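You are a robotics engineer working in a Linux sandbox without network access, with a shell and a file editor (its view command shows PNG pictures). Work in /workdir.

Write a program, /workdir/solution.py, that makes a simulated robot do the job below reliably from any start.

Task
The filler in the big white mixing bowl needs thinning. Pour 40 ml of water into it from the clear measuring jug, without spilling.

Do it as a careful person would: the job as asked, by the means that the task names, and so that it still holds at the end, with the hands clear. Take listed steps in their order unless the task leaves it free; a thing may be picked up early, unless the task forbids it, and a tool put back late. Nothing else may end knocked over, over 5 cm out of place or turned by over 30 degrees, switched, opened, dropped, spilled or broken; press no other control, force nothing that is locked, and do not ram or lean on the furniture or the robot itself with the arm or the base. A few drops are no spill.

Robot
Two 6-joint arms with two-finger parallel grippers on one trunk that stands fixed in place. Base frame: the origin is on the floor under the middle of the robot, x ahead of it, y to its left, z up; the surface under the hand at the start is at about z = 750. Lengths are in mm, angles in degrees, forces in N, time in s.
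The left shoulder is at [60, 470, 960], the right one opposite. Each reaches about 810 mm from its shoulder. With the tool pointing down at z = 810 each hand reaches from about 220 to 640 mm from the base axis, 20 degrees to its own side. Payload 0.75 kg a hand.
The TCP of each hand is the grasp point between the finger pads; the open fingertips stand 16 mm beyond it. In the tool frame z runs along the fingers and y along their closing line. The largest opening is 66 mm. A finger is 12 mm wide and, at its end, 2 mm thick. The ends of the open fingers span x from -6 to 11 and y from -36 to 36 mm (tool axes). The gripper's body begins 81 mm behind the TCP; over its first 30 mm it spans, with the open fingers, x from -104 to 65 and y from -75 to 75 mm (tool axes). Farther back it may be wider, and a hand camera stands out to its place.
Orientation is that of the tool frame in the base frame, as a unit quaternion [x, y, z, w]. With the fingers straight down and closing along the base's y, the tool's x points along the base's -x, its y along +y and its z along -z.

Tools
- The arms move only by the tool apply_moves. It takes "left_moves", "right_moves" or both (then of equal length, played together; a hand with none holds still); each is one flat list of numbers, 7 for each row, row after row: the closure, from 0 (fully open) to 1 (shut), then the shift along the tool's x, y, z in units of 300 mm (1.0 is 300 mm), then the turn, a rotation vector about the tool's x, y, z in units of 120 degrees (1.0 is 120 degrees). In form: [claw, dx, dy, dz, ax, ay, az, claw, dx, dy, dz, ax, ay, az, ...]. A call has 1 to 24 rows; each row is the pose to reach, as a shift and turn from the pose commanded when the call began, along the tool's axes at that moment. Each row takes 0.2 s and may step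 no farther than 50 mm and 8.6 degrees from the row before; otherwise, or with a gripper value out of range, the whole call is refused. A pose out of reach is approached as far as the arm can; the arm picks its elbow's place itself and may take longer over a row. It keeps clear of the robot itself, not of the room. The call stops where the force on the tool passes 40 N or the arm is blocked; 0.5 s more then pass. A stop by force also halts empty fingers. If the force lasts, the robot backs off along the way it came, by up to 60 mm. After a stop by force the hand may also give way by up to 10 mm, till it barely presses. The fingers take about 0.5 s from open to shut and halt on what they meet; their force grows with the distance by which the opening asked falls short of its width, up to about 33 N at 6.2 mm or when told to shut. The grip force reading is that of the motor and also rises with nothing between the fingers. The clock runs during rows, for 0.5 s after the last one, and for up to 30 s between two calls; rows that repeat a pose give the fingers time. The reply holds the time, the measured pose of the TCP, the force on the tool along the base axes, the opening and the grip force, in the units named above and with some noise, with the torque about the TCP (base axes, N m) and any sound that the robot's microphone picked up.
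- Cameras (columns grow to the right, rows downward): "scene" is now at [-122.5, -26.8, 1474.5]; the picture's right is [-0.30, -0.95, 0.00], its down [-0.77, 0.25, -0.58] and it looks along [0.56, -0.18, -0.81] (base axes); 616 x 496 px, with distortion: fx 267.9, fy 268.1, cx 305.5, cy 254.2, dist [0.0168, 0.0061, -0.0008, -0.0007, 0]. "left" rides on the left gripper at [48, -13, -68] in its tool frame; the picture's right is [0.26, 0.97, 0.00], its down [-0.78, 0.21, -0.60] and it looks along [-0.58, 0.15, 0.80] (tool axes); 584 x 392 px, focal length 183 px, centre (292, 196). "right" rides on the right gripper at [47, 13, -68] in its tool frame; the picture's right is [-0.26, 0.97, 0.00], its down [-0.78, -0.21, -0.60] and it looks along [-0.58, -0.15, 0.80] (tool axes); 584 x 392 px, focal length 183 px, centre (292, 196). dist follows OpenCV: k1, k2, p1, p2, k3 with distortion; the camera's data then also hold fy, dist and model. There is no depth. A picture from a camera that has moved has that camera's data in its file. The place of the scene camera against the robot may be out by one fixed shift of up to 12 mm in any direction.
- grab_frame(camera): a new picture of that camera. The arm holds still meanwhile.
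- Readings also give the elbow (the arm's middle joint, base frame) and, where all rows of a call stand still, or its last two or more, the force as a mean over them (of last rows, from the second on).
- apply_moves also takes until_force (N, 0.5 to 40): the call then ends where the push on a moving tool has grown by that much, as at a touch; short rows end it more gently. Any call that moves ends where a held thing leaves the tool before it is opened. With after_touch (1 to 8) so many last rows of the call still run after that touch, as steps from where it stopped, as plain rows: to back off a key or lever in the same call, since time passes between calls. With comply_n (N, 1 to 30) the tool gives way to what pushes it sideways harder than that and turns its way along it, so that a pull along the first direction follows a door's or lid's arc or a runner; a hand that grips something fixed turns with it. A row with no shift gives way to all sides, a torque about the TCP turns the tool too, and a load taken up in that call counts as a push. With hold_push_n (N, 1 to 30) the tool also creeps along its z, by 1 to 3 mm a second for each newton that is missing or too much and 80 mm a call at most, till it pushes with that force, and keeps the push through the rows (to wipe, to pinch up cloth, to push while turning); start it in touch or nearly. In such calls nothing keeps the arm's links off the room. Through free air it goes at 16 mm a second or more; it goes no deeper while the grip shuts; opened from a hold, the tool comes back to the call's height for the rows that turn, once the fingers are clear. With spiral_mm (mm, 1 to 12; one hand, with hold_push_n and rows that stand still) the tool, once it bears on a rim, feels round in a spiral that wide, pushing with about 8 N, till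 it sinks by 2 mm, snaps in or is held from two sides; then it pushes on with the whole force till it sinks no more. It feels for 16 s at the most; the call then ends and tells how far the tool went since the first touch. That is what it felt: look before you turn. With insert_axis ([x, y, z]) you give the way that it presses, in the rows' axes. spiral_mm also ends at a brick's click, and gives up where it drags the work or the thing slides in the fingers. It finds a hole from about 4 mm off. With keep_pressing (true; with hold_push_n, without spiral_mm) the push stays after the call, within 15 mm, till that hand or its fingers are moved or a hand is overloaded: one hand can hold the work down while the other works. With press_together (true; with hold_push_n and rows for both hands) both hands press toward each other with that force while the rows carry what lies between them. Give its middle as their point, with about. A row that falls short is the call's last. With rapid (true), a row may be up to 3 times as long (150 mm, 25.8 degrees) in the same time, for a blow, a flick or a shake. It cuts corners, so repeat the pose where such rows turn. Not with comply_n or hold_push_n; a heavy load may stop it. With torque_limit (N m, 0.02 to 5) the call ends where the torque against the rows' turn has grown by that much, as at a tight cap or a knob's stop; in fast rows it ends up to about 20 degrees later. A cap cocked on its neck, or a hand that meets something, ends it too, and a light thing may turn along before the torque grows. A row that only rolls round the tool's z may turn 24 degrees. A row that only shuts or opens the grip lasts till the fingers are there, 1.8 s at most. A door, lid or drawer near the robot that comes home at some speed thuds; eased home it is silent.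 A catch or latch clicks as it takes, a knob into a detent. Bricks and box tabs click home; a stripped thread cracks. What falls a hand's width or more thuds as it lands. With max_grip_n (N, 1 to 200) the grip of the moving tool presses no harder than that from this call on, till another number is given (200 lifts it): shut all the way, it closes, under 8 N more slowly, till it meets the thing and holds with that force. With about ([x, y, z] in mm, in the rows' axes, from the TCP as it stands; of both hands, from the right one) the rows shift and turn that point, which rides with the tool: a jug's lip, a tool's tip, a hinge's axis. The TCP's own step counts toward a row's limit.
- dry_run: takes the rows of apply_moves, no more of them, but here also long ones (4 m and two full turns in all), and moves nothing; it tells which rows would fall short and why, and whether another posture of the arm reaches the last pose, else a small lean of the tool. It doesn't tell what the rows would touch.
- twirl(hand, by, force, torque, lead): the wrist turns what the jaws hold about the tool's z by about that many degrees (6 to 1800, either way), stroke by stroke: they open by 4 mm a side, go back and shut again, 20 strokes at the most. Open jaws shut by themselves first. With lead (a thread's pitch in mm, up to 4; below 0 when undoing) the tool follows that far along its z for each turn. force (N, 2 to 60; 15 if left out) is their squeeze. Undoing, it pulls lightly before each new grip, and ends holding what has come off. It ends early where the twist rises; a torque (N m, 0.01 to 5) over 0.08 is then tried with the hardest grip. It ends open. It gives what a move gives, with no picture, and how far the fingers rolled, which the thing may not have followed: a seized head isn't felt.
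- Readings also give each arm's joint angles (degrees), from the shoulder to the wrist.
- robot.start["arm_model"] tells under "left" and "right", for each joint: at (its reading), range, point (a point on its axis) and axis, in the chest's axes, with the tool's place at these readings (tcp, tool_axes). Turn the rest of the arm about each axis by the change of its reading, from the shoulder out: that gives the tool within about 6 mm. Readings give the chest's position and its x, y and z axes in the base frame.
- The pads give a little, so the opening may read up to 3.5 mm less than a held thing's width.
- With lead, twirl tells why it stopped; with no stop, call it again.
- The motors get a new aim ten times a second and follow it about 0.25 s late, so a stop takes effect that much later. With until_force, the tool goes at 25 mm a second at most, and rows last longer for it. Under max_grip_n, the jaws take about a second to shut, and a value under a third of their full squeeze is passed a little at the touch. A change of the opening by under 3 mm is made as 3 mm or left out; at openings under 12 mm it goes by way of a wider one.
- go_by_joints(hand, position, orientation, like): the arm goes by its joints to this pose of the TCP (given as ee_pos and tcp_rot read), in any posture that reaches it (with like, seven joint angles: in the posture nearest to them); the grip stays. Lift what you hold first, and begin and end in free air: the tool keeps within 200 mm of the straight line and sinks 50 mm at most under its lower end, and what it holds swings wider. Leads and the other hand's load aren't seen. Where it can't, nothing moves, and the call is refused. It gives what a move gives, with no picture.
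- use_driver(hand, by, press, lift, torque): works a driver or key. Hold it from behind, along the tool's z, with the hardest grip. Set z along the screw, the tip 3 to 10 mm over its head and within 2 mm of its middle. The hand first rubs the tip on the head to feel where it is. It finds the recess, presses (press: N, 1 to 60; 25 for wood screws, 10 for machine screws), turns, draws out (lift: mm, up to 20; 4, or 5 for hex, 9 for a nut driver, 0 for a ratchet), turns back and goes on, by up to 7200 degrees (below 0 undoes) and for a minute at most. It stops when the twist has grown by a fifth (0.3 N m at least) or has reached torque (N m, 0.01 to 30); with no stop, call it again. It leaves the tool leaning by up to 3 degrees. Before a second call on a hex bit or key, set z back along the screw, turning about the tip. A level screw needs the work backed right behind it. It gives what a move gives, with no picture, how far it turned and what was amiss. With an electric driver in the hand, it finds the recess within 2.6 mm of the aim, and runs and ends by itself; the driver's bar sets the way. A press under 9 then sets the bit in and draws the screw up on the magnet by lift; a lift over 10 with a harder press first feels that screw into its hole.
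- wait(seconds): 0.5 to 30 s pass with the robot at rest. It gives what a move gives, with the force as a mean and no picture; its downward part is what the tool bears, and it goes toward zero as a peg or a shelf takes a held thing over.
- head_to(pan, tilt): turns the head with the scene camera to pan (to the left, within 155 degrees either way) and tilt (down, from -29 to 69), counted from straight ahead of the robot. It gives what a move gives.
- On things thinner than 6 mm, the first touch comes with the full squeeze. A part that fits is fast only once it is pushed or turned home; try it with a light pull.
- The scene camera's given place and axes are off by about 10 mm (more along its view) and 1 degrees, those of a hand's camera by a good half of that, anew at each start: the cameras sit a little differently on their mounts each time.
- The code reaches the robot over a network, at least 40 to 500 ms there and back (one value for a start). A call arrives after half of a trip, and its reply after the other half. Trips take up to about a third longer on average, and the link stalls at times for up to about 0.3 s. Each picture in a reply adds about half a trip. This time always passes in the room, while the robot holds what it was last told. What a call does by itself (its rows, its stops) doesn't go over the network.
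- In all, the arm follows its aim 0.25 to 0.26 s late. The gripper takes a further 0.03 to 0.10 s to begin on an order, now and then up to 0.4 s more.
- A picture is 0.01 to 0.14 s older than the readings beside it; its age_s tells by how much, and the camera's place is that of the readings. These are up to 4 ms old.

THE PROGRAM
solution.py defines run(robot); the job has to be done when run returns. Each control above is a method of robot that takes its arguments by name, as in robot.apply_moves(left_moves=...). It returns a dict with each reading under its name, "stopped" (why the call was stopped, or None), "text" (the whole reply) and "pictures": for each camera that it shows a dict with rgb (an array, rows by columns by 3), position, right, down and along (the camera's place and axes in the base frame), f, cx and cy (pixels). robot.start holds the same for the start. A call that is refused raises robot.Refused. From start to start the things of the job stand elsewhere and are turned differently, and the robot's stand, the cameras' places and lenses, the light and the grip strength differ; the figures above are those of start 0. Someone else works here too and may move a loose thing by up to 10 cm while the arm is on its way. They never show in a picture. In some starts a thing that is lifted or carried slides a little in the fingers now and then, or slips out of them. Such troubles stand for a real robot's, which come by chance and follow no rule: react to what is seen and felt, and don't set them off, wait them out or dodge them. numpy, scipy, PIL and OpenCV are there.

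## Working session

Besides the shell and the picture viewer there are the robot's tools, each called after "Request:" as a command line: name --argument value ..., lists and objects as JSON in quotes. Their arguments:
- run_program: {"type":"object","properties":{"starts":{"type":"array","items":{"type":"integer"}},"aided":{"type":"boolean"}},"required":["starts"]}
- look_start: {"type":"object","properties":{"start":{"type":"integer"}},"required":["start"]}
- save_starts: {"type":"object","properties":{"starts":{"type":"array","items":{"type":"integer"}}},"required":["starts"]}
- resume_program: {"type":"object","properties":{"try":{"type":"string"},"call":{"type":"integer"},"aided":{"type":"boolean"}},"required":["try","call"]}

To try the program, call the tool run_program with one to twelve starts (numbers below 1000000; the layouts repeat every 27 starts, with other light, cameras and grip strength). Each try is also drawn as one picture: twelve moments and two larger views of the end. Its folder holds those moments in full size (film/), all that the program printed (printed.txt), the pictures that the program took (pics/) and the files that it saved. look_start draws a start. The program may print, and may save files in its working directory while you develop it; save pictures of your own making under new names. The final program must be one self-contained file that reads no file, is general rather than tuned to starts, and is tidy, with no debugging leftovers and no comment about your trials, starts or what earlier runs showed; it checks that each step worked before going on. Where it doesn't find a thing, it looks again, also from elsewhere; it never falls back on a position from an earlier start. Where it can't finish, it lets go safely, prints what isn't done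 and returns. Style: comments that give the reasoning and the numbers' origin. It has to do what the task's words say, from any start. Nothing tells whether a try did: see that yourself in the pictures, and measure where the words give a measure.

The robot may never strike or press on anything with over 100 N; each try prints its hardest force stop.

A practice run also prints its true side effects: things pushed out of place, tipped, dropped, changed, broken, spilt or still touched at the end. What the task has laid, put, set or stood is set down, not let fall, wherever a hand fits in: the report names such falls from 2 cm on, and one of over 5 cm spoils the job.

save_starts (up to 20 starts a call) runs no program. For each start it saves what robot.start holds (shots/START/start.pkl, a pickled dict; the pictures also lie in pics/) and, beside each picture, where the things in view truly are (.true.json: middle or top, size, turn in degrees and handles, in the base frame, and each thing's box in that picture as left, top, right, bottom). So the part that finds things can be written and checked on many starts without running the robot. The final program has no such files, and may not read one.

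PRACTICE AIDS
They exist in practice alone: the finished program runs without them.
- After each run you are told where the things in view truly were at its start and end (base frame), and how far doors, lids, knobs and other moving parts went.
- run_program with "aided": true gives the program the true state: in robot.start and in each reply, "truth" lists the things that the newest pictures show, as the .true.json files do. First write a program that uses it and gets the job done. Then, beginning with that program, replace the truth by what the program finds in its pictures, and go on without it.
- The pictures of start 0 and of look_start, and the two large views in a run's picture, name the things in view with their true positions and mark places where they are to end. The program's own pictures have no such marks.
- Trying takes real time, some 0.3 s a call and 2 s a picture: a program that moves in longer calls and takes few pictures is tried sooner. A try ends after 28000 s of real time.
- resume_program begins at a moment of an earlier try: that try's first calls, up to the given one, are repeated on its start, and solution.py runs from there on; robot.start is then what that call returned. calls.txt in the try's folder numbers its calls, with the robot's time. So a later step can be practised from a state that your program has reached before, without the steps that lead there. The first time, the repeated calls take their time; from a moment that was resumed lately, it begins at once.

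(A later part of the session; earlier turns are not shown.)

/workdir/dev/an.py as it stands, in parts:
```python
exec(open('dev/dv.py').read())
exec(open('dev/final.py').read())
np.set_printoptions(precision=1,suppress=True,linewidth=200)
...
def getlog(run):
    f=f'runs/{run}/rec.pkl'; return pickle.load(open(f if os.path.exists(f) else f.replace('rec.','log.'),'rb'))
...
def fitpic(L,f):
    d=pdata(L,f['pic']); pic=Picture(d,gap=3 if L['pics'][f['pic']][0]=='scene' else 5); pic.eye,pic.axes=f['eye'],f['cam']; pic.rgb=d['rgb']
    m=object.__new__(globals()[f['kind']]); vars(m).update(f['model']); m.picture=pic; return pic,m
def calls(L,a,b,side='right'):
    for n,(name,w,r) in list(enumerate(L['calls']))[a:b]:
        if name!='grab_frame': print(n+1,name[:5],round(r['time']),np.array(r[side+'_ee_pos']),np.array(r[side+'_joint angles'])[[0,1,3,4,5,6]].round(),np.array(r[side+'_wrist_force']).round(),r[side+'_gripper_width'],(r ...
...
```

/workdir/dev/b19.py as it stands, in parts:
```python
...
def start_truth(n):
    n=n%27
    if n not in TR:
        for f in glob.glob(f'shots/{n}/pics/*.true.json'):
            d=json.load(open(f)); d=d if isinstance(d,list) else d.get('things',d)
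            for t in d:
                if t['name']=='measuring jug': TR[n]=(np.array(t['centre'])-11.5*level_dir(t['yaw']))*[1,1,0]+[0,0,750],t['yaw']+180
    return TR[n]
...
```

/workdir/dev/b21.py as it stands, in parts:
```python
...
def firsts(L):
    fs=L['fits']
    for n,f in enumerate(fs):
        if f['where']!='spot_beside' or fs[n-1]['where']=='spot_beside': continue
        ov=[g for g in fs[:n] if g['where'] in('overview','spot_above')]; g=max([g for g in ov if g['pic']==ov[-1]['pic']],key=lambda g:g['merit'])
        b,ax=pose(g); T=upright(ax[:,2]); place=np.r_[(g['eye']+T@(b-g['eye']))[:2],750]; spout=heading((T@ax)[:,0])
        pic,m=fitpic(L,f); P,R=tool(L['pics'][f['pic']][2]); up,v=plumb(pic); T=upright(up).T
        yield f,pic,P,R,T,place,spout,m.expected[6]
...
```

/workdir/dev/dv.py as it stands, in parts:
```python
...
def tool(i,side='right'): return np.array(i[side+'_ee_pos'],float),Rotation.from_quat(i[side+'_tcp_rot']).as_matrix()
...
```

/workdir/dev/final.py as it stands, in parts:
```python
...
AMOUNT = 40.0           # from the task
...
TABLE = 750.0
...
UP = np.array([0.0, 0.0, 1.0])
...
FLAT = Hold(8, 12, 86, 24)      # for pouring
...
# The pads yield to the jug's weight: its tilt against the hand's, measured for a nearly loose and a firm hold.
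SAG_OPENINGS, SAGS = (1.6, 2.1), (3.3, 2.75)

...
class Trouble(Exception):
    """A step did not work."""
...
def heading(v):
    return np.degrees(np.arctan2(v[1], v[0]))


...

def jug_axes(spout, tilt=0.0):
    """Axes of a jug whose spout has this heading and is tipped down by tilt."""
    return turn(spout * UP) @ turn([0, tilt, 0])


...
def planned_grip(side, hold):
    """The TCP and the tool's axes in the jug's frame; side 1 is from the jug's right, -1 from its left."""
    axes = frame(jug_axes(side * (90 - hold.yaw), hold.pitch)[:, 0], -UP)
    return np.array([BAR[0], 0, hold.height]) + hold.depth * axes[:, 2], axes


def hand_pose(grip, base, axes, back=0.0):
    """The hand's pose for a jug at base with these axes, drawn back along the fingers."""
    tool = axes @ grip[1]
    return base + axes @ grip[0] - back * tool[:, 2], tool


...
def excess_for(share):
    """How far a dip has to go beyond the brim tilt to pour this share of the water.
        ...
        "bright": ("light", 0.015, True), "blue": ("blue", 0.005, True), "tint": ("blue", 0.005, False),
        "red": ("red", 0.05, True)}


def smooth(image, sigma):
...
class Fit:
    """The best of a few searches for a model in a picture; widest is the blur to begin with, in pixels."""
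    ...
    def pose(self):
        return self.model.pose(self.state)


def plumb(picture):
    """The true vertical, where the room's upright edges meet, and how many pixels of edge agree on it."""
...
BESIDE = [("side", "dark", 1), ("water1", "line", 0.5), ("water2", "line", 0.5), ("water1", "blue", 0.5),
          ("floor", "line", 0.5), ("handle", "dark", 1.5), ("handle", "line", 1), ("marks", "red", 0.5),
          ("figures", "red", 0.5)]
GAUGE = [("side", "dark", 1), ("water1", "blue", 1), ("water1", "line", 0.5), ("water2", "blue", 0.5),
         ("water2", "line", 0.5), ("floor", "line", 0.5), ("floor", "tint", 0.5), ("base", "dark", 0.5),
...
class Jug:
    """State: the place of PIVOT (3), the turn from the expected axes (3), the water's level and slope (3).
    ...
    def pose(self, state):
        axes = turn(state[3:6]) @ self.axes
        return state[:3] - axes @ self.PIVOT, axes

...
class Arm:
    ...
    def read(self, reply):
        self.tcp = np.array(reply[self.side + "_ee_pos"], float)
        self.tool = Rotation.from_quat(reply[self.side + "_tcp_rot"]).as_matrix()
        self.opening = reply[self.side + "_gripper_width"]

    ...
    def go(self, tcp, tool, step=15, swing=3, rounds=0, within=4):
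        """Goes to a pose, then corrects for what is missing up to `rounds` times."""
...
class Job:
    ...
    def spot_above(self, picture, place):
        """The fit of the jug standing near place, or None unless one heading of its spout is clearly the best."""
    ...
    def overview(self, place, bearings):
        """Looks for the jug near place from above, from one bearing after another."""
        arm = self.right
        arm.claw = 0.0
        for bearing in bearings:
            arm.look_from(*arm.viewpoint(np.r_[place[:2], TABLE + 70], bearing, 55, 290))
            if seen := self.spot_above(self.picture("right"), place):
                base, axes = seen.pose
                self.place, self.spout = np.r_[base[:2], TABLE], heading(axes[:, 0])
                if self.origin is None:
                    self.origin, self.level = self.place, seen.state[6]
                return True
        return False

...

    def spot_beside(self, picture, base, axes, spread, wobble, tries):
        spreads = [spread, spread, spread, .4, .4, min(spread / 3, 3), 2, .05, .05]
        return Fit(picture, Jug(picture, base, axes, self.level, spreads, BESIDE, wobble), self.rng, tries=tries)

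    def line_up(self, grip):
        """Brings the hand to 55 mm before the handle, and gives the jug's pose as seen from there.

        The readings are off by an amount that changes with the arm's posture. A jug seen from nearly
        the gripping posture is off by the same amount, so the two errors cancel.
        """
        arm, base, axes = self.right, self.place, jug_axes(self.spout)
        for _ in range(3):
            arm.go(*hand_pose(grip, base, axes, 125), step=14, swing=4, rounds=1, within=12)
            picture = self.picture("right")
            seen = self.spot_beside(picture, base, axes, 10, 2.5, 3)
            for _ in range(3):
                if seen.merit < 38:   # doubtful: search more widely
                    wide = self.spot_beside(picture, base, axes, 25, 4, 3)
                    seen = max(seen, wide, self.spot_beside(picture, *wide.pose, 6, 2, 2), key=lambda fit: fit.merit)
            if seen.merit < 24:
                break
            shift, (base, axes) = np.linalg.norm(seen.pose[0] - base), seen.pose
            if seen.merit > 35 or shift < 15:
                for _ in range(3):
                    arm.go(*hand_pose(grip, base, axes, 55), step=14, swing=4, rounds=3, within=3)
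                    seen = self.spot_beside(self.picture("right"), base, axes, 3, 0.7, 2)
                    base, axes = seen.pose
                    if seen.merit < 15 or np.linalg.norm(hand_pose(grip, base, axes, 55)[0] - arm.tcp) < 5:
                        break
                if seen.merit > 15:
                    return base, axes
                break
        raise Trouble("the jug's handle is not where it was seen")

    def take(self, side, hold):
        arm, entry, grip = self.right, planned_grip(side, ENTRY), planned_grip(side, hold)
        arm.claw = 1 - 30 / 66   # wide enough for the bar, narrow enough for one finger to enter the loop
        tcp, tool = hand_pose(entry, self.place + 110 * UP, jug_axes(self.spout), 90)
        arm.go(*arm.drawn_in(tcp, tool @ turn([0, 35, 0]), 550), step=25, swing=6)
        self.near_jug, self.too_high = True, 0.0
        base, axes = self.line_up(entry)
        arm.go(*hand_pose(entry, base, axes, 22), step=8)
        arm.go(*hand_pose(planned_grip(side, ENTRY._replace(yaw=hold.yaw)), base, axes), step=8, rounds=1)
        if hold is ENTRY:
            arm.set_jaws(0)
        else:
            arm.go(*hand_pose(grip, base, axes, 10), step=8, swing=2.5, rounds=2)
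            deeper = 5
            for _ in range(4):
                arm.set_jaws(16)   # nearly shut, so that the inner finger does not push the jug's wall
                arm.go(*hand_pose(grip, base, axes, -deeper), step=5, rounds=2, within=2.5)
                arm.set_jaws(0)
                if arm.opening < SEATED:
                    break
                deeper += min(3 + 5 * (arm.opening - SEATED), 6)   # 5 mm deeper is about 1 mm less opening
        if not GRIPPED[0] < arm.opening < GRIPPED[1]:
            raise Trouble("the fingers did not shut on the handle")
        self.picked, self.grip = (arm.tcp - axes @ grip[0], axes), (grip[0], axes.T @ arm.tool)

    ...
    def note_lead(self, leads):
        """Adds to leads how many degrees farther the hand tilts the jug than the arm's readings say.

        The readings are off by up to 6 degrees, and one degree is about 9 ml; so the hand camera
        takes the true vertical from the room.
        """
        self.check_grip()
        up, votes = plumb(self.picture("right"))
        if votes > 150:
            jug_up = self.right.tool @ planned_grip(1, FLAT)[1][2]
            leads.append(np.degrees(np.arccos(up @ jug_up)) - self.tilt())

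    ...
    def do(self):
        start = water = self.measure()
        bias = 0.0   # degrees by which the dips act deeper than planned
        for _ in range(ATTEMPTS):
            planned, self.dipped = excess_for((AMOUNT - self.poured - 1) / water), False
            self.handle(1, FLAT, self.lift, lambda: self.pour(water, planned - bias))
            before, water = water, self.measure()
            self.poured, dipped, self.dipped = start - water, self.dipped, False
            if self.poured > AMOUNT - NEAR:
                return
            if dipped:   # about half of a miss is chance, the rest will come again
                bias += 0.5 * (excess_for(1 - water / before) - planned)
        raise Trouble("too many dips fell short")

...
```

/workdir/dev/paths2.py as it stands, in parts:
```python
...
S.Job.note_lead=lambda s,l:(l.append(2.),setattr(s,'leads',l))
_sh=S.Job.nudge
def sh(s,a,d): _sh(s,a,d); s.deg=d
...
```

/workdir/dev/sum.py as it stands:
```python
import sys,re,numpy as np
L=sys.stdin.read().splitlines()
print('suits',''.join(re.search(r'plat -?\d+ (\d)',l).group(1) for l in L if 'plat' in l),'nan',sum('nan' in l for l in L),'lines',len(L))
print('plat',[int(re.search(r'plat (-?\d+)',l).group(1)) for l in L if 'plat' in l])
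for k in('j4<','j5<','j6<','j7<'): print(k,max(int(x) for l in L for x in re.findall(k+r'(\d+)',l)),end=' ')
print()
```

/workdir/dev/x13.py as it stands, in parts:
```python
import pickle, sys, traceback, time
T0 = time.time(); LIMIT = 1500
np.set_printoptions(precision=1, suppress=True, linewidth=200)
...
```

```bash
cd /workdir; cp dev/final.py dev/final_c.py; python3 - <<'E'
s=open('dev/final.py').read()
def rep(a,b):
    global s
    assert s.count(a)==1,a
    s=s.replace(a,b)
rep('''def jug_axes(spout, tilt=0.0):''','''def leaning(up):
    """The least turn that takes the vertical to up."""
    return Rotation.align_vectors([up], [UP])[0].as_matrix()


def jug_axes(spout, tilt=0.0):''')
rep('''            if seen := self.spot_above(self.picture("right"), place):
                base, axes = seen.pose
                self.place, self.spout = np.r_[base[:2], TABLE], heading(axes[:, 0])
''','''            picture = self.picture("right")
            if seen := self.spot_above(picture, place):
                # The jug is upright, so any lean that it seems to have is the camera's and is taken out.
                base, axes = seen.pose
                lean = leaning(axes[:, 2])
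                self.place = np.r_[(picture.eye + (base - picture.eye) @ lean)[:2], TABLE]
                self.spout = heading(axes[:, 0] @ lean)
''')
rep('''GAUGE = [''','''RIM = [("rim1", "line", 0.5), ("rim2", "line", 0.5)]
GAUGE = [''')
a=s.index("    def spot_beside(self"); b=s.index("    def take(self, side, hold):")
s=s[:a]+'''    def fit_beside(self, picture, base, axes, spread, wobble, looks=BESIDE, **effort):
        spreads = [spread, spread, spread, .4, .4, spread / 2, 2, .05, .05]
        return Fit(picture, Jug(picture, base, axes, self.level, spreads, looks, wobble), self.rng, **effort)

    def spot_beside(self):
        """The fit of the jug as the hand sees it from the side.

        The arm's readings may be off by 10 degrees and put the jug 45 mm to one side. A search that wide
        finds false fits, so the room's vertical settles the jug's lean and height, and narrow searches
        begin at several places.
        """
        arm, picture = self.right, self.picture("right")
        up, votes = plumb(picture)
        lean, wobble = (leaning(up), 0.8) if votes > FEW_VOTES else (np.eye(3), 3.0)
        along = jug_axes(heading(arm.tool[:, 2]))

        def best(offsets):
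            bases = [arm.tcp + lean @ (self.place + along @ [ahead, left, 0] - arm.tcp) for ahead, left in offsets]
            return max((self.fit_beside(picture, base, lean @ jug_axes(self.spout), 9, wobble, BESIDE + RIM,
                                        widest=4, tries=1) for base in bases), key=lambda fit: fit.merit)

        seen = best([(0, left) for left in range(-48, 49, 16)])
        seen = max(seen, self.fit_beside(picture, *seen.pose, 5, 0.8, BESIDE + RIM, widest=3), key=lambda f: f.merit)
        if seen.merit < 45:   # only partly in view, or someone has moved it
            other = best([(ahead, left) for ahead in (-80, -40, 0, 40, 80) for left in range(-105, 106, 35)])
            if other.merit > 45 and np.linalg.norm(other.pose[0] - seen.pose[0]) > 20:
                raise Trouble("the jug has been moved")
        if seen.merit < 22:
            raise Trouble("the jug is not where it was seen")
        return seen

    def line_up(self, grip):
        """Brings the hand to 55 mm before the handle, and gives the jug's pose as seen from there.

        The readings are off by an amount that changes with the arm's posture. A jug seen from nearly
        the gripping posture is off by the same amount, so the two errors cancel.
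        """
        arm, base, axes = self.right, self.place, jug_axes(self.spout)
        for _ in range(3):
            arm.go(*hand_pose(grip, base, axes, 125), step=14, swing=4, rounds=1, within=12)
            seen = self.spot_beside()
            shift, (base, axes) = np.linalg.norm(seen.pose[0] - base), seen.pose
            if seen.merit > 42 or shift < 15:
                break
        else:
            raise Trouble("the pictures do not agree on the jug's place")
        for _ in range(3):
            arm.go(*hand_pose(grip, base, axes, 55), step=14, swing=4, rounds=3, within=3)
            seen = self.fit_beside(self.picture("right"), base, axes, 3, 0.7)
            if seen.merit < 15:
                raise Trouble("the jug's handle is not where it was seen")
            base, axes = seen.pose
            if np.linalg.norm(hand_pose(grip, base, axes, 55)[0] - arm.tcp) < 5:
                break
        return base, axes

'''+s[b:]
rep("if votes > 150:","if votes > FEW_VOTES:")
rep('''        "red": ("red", 0.05, True)}
''','''        "red": ("red", 0.05, True)}
FEW_VOTES = 150   # pixels of upright edge; fewer can agree on a false vertical by chance
''')
rep("(1.6, 2.1), (3.3, 2.75)","(1.6, 2.1), (3.55, 3.15)")
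rep("excess_for((AMOUNT - self.poured - 1) / water)","excess_for(0.95 * (AMOUNT - self.poured) / water)")
open('dev/final.py','w').write(s)
E
awk 'length>120' dev/final.py
python3 -c "
exec(open('dev/an.py').read())
L=getlog('050_start560'); c=[c for c,p,a in L['notes'] if a[0]=='dip'][0]; calls(L,c-14,c+5)
G=planned_grip(1,FLAT)[1]
for r in (545,550,555,558,560,561,564,566):
    L=getlog('050_start%d'%r); c=[c for c,p,a in L['notes'] if a[0]=='dip'][0]; x=[x for n,w,x in L['calls'][c-5:c] if n!='grab_frame']; print(r,[(round(y['time']-x[0]['time'],1),round(float(lean(tool(y)[1]@G.T)),2),y['right_gripper_width']) for y in x], [round(f['state'][6],2).item() for f in L['fits'] if f['where']=='gauge'][-12:])
"; python3 dev/b8.py $(ls runs | grep -E '^050_' | tr '\n' ' ')
```

```text
77 apply 152 [ 532.9  -80.  1155.3] [ 32.  15.  81.  70.  26. -38.] [ 7.  4. -8.] 2.8 
79 apply 155 [ 521.7  -76.4 1088.6] [ 32.  17.  93. 101.  27. -63.] [2. 2. 4.] 2.8 
81 apply 158 [ 515.5  -74.5 1082.5] [ 32.  17.  94. 101.  28. -58.] [5. 3. 1.] 2.8 
83 apply 160 [ 510.6  -72.3 1081.2] [ 32.  17.  94.  99.  30. -51.] [-4. -4. -1.] 2.8 
85 apply 162 [ 506.1  -69.6 1081.3] [ 32.  17.  94.  99.  31. -46.] [-1. -1. -2.] 2.8 
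87 wait 164 [ 506.   -69.5 1080.9] [ 32.  17.  94.  98.  31. -45.] [-2. -1. -3.] 2.8 
88 apply 169 [ 512.2  -72.5 1080.2] [ 32.  17.  94. 100.  29. -54.] [-3. -3. -2.] 2.8 
89 apply 172 [ 548.2  -86.5 1149.9] [ 32.  15.  84.  82.  20. -74.] [ 4.  2. -8.] 1.6 
90 apply 177 [ 263.   -91.5 1043.5] [  34.   13.  113.   87.   84. -131.] [1. 3. 3.] 1.2 
91 apply 179 [261.3 -91.2 939.9] [  34.   27.  116.   89.   83. -148.] [4. 1. 2.] 1.2 
92 apply 181 [262.8 -91.1 921. ] [  34.   30.  116.   89.   83. -148.] [-12.  -7.   3.] 1.2 
93 apply 183 [264.4 -89.8 891. ] [  34.   35.  114.   89.   83. -152.] [-11.  -7.   5.] 1.2 
545 [(0.0, 56.11, 2.6), (2.0, 56.11, 2.5), (7.0, 47.99, 2.4)] [33.02, 33.4, 33.28, 33.22, 33.15, 33.6, 27.79, 27.91, 28.15, 27.93, 27.84, 27.83]
550 [(0.0, 59.2, 2.5), (1.6, 59.2, 2.5), (6.6, 51.48, 2.5)] [35.81, 35.47, 35.51, 34.78, 34.79, 35.25, 30.05, 29.89, 29.77, 29.63, 29.63, 29.83]
555 [(0.0, 63.0, 1.8), (1.7, 63.02, 1.8), (6.4, 55.56, 1.8)] [35.64, 35.87, 35.76, 35.52, 35.62, 35.7, 30.55, 31.05, 31.02, 30.71, 30.55, 30.79]
558 [(0.0, 53.69, 2.2), (2.0, 53.91, 2.2), (6.5, 47.87, 2.2)] [35.5, 35.64, 35.38, 35.36, 34.76, 35.0, 30.61, 30.13, 30.07, 30.06, 29.47, 29.74]
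560 [(0.0, 61.45, 2.8), (2.0, 61.5, 2.8), (7.0, 53.47, 2.8)] [30.07, 29.94, 29.82, 29.47, 29.52, 29.75, 23.36, 23.26, 23.35, 23.19, 23.0, 23.05]
561 [(0.0, 56.0, 2.9), (1.9, 56.07, 2.9), (6.8, 47.81, 2.9)] [34.06, 34.01, 33.95, 33.67, 33.74, 34.19, 28.89, 28.98, 28.82, 28.5, 28.81, 28.65]
564 [(0.0, 56.82, 2.0), (2.5, 56.97, 2.0), (7.2, 50.81, 2.0)] [36.84, 36.75, 36.9, 36.54, 36.53, 36.64, 31.48, 31.51, 31.87, 31.28, 31.42, 31.58]
566 [(0.0, 56.18, 2.6), (2.3, 56.11, 2.6), (7.3, 48.12, 2.6)] [32.24, 32.4, 32.37, 32.08, 31.71, 32.06, 26.04, 26.25, 26.56, 26.51, 26.27, 26.32]
050 545 side true [-0.3  0.5  3.   2.4  2.4] read 1.8 lead 0.7 w 2.5 2.4 e 7.0 miss 0.39 [ 0.2  0.1 -0. ]
050 550 side true [-1.6 -1.5  0.8  0.2  0.3] read 0.2 lead -3.6 w 2.5 2.5 e 6.8 miss 0.46 [ 0. -0.  1.]
050 555 side true [-1.9 -1.6 -1.7 -2.7 -1.7] read -0.1 lead -7.7 w 1.8 1.8 e 6.8 miss 0.29 [ 0.4 -0.1  0.7]
050 558 side true [-0.5 -0.1  1.   0.3 -0.6] read 0.1 lead 2.3 w 2.2 2.2 e 6.7 miss 0.39 [ 0.3  0.2 -0.1]
050 559 side true [-4.3 -3.9 -0.  -0.1 -0.8] read 1.3 lead -3.2 w 2.8 2.8 e 6.7 miss nan [0.2 0.2 0.5]
050 560 side true [-2.  -1.6 -0.1 -0.5 -0.5] read 1.4 lead -2.8 w 2.8 2.8 e 7.5 miss 0.88 [ 0.   0.2 -0.6]
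050 561 side true [-0.4  0.3  2.1  1.7  1.7] read 1.6 lead 0.4 w 2.9 2.9 e 6.9 miss 0.24 [0.2 0.2 0.7]
050 564 side true [-1.4 -1.1  1.3  1.   1.1] read 0.6 lead -1.3 w 2.0 2.0 e 6.6 miss 0.37 [ 0.   0.  -0.2]
050 566 side true [-0.8 -0.8  2.2  2.3  1.7] read 1.8 lead 1.3 w 2.6 2.6 e 7.2 miss 0.73 [0.2 0.2 0. ]
```

```bash
cd /workdir; sed -i 's/LIMIT = 1500/LIMIT = 2100/' dev/x13.py; cat dev/final.py dev/x13.py > solution.py
grep -q "spot_beside" dev/paths2.py || sed -i 's/^_sh=S.Job.nudge/S.Job.spot_beside=lambda s: types.SimpleNamespace(merit=99,pose=(s.place,S.jug_axes(s.spout)))\n_sh=S.Job.nudge/' dev/paths2.py; python3 dev/paths2.py | python3 dev/sum.py
cat > dev/b23.py <<'E'
exec(open('dev/b21.py').read().split("def job")[0])
import types
def job(a):
    r,ps=a; L=getlog(r); out=[]
    for f,pic,P,R,T,place,spout,lv in firsts(L):
        if f['pic'] not in ps: continue
        for move in ([0,0,0],[60,70,0],[70,-60,0],[-30,-80,0]):
            J=object.__new__(Job); J.rng=np.random.default_rng(1); J.right=types.SimpleNamespace(tcp=P,tool=R); J.picture=lambda c:pic; J.place=place+move; J.spout=spout; J.level=lv; t=time.time()
            try: s=J.spot_beside(); o=f'{s.merit:.0f} {s.pose[0].round()}'
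            except Trouble as e: o=str(e)[8:]
            out.append(f'{o} {time.time()-t:.0f}s')
    return r[-3:]+' '+' | '.join(out)
if __name__=='__main__':
    with Pool(2) as p:
        for o in p.imap(job,[('050_start546',(7,)),('050_start553',(6,)),('050_start555',(3,)),('050_start564',(3,))]): print(o,flush=True)
    L=getlog('050_start552'); g=L['fits'][3]; pic,m=fitpic(L,g); J=object.__new__(Job); J.rng=np.random.default_rng(1); J.level=32; J.origin=None; J.picture=lambda c:pic
    J.right=types.SimpleNamespace(look_from=lambda *a:0,viewpoint=lambda *a:()); print(J.overview(np.array([330.,0]),(200,)),J.place,J.spout,start_truth(552))
E
time python3 dev/b23.py
```

```text
suits 111111111111111111111111111 nan 0 lines 27
plat [11, -2, 5, 5, -3, 2, 4, 5, 23, 5, 2, 75, 5, 5, 2, 57, 4, -9, 1, 17, 5, 47, 34, 7, 25, 43, 5]
j4< 152 j5< 142 j6< 115 j7< 172 
546 58 [ 336. -142.  740.] 3s | 23 [414.  -3. 799.] 13s | has been moved 12s | 58 [ 336. -142.  740.] 3s
553 35 [357. -38. 765.] 14s | 35 [405. -42. 744.] 13s | 30 [424. -41. 742.] 13s | is not where it was seen 14s
555 75 [ 413. -169.  738.] 3s | has been moved 13s | has been moved 13s | 75 [ 413. -169.  738.] 3s
564 46 [ 369. -102.  744.] 3s | has been moved 12s | has been moved 11s | has been moved 13s
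True [330.    0.1 750. ] 86.14218505950774 (array([329.8,   6.5, 750. ]), 86.0)
real	1m38.823s
user	2m20.148s
sys	0m20.364s
```

```bash
cd /workdir; cat dev/final.py | wc; cat dev/x13.py; cmp <(cat dev/final.py dev/x13.py) solution.py && echo same
```

```text
   1175    7850   60241


import pickle, sys, traceback, time
T0 = time.time(); LIMIT = 2100
np.set_printoptions(precision=1, suppress=True, linewidth=200)
LOG = {"pics": [], "calls": [], "fits": [], "notes": []}
class Spy:
    def __init__(s, robot): s.robot = robot; s.start = robot.start; s.Refused = robot.Refused; s.last = robot.start
    def __getattr__(s, name):
        def call(**kw):
            if time.time() - T0 > LIMIT: raise RuntimeError('practice time limit')
            r = getattr(s.robot, name)(**kw)
            if name == "grab_frame":
                c = kw["camera"]; d = dict(r["pictures"][c]); d["rgb"] = cv2.imencode(".png", d["rgb"])[1]
                LOG["pics"].append((c, d, dict(s.last, truth=r.get("truth"), call=len(LOG["calls"]))))
            else:
                s.last = {k: v for k, v in r.items() if k not in ("pictures", "truth")}
            LOG["calls"].append((name, sys._getframe(1).f_code.co_name, {k: v for k, v in r.items() if k not in ("pictures", "truth")}))
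            return r
        return call
_init = Fit.__init__
def _fit(s, picture, model, *a, **k):
    _init(s, picture, model, *a, **k)
    LOG["fits"].append(dict(kind=type(model).__name__, where=sys._getframe(1).f_code.co_name, pic=len(LOG["pics"]) - 1, eye=picture.eye.copy(), cam=picture.axes.copy(), state=s.state, merit=s.merit,
             model={k: v for k, v in vars(model).items() if k != "picture"}))
Fit.__init__ = _fit
def note(*a): LOG["notes"].append((len(LOG["calls"]), len(LOG["pics"]), a))
NOISY = True
_take, _gauge, _stand, _down, _pour, _lead, _run = Job.take, Job.gauge, Job.plan_stand, Job.put_down, Job.pour, Job.note_lead, run
def take(self, side, hold):
    _take(self, side, hold); NOISY and print("take", hold.pitch * side, self.right.opening, end=" "); note("grip", side, self.right.opening, *self.grip, self.picked, tuple(hold))
def gauge(self):
    water = _gauge(self); note("level", water, self.level); NOISY and print("water", water and round(water, 1)); return water
def plan_stand(self, grip):
    stand = _stand(self, grip); note("stand", *stand); return stand
def put_down(self):
    _down(self); self.picture("right"); note("touch", self.too_high); NOISY and print(f"down {self.too_high:.0f}/{self.right.opening}", end=" ")
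def note_lead(self, leads):
    _lead(self, leads); self.leads = leads
def pour(self, water, excess):
    _pour(self, water, excess); note("dip", water, excess, self.leads, self.right.opening); NOISY and print("dip", round(excess, 2), np.round(self.leads, 1), self.right.opening, end=" ")
for f in (take, gauge, plan_stand, put_down, note_lead, pour): setattr(Job, f.__name__, f)
def run(robot):
    try: _run(Spy(robot))
    except Exception: print([(f.name, f.lineno) for f in traceback.extract_tb(sys.exc_info()[2])][1:], repr(sys.exc_info()[1])[:150])
    finally: pickle.dump(LOG, open("log.pkl", "wb"))
same
```

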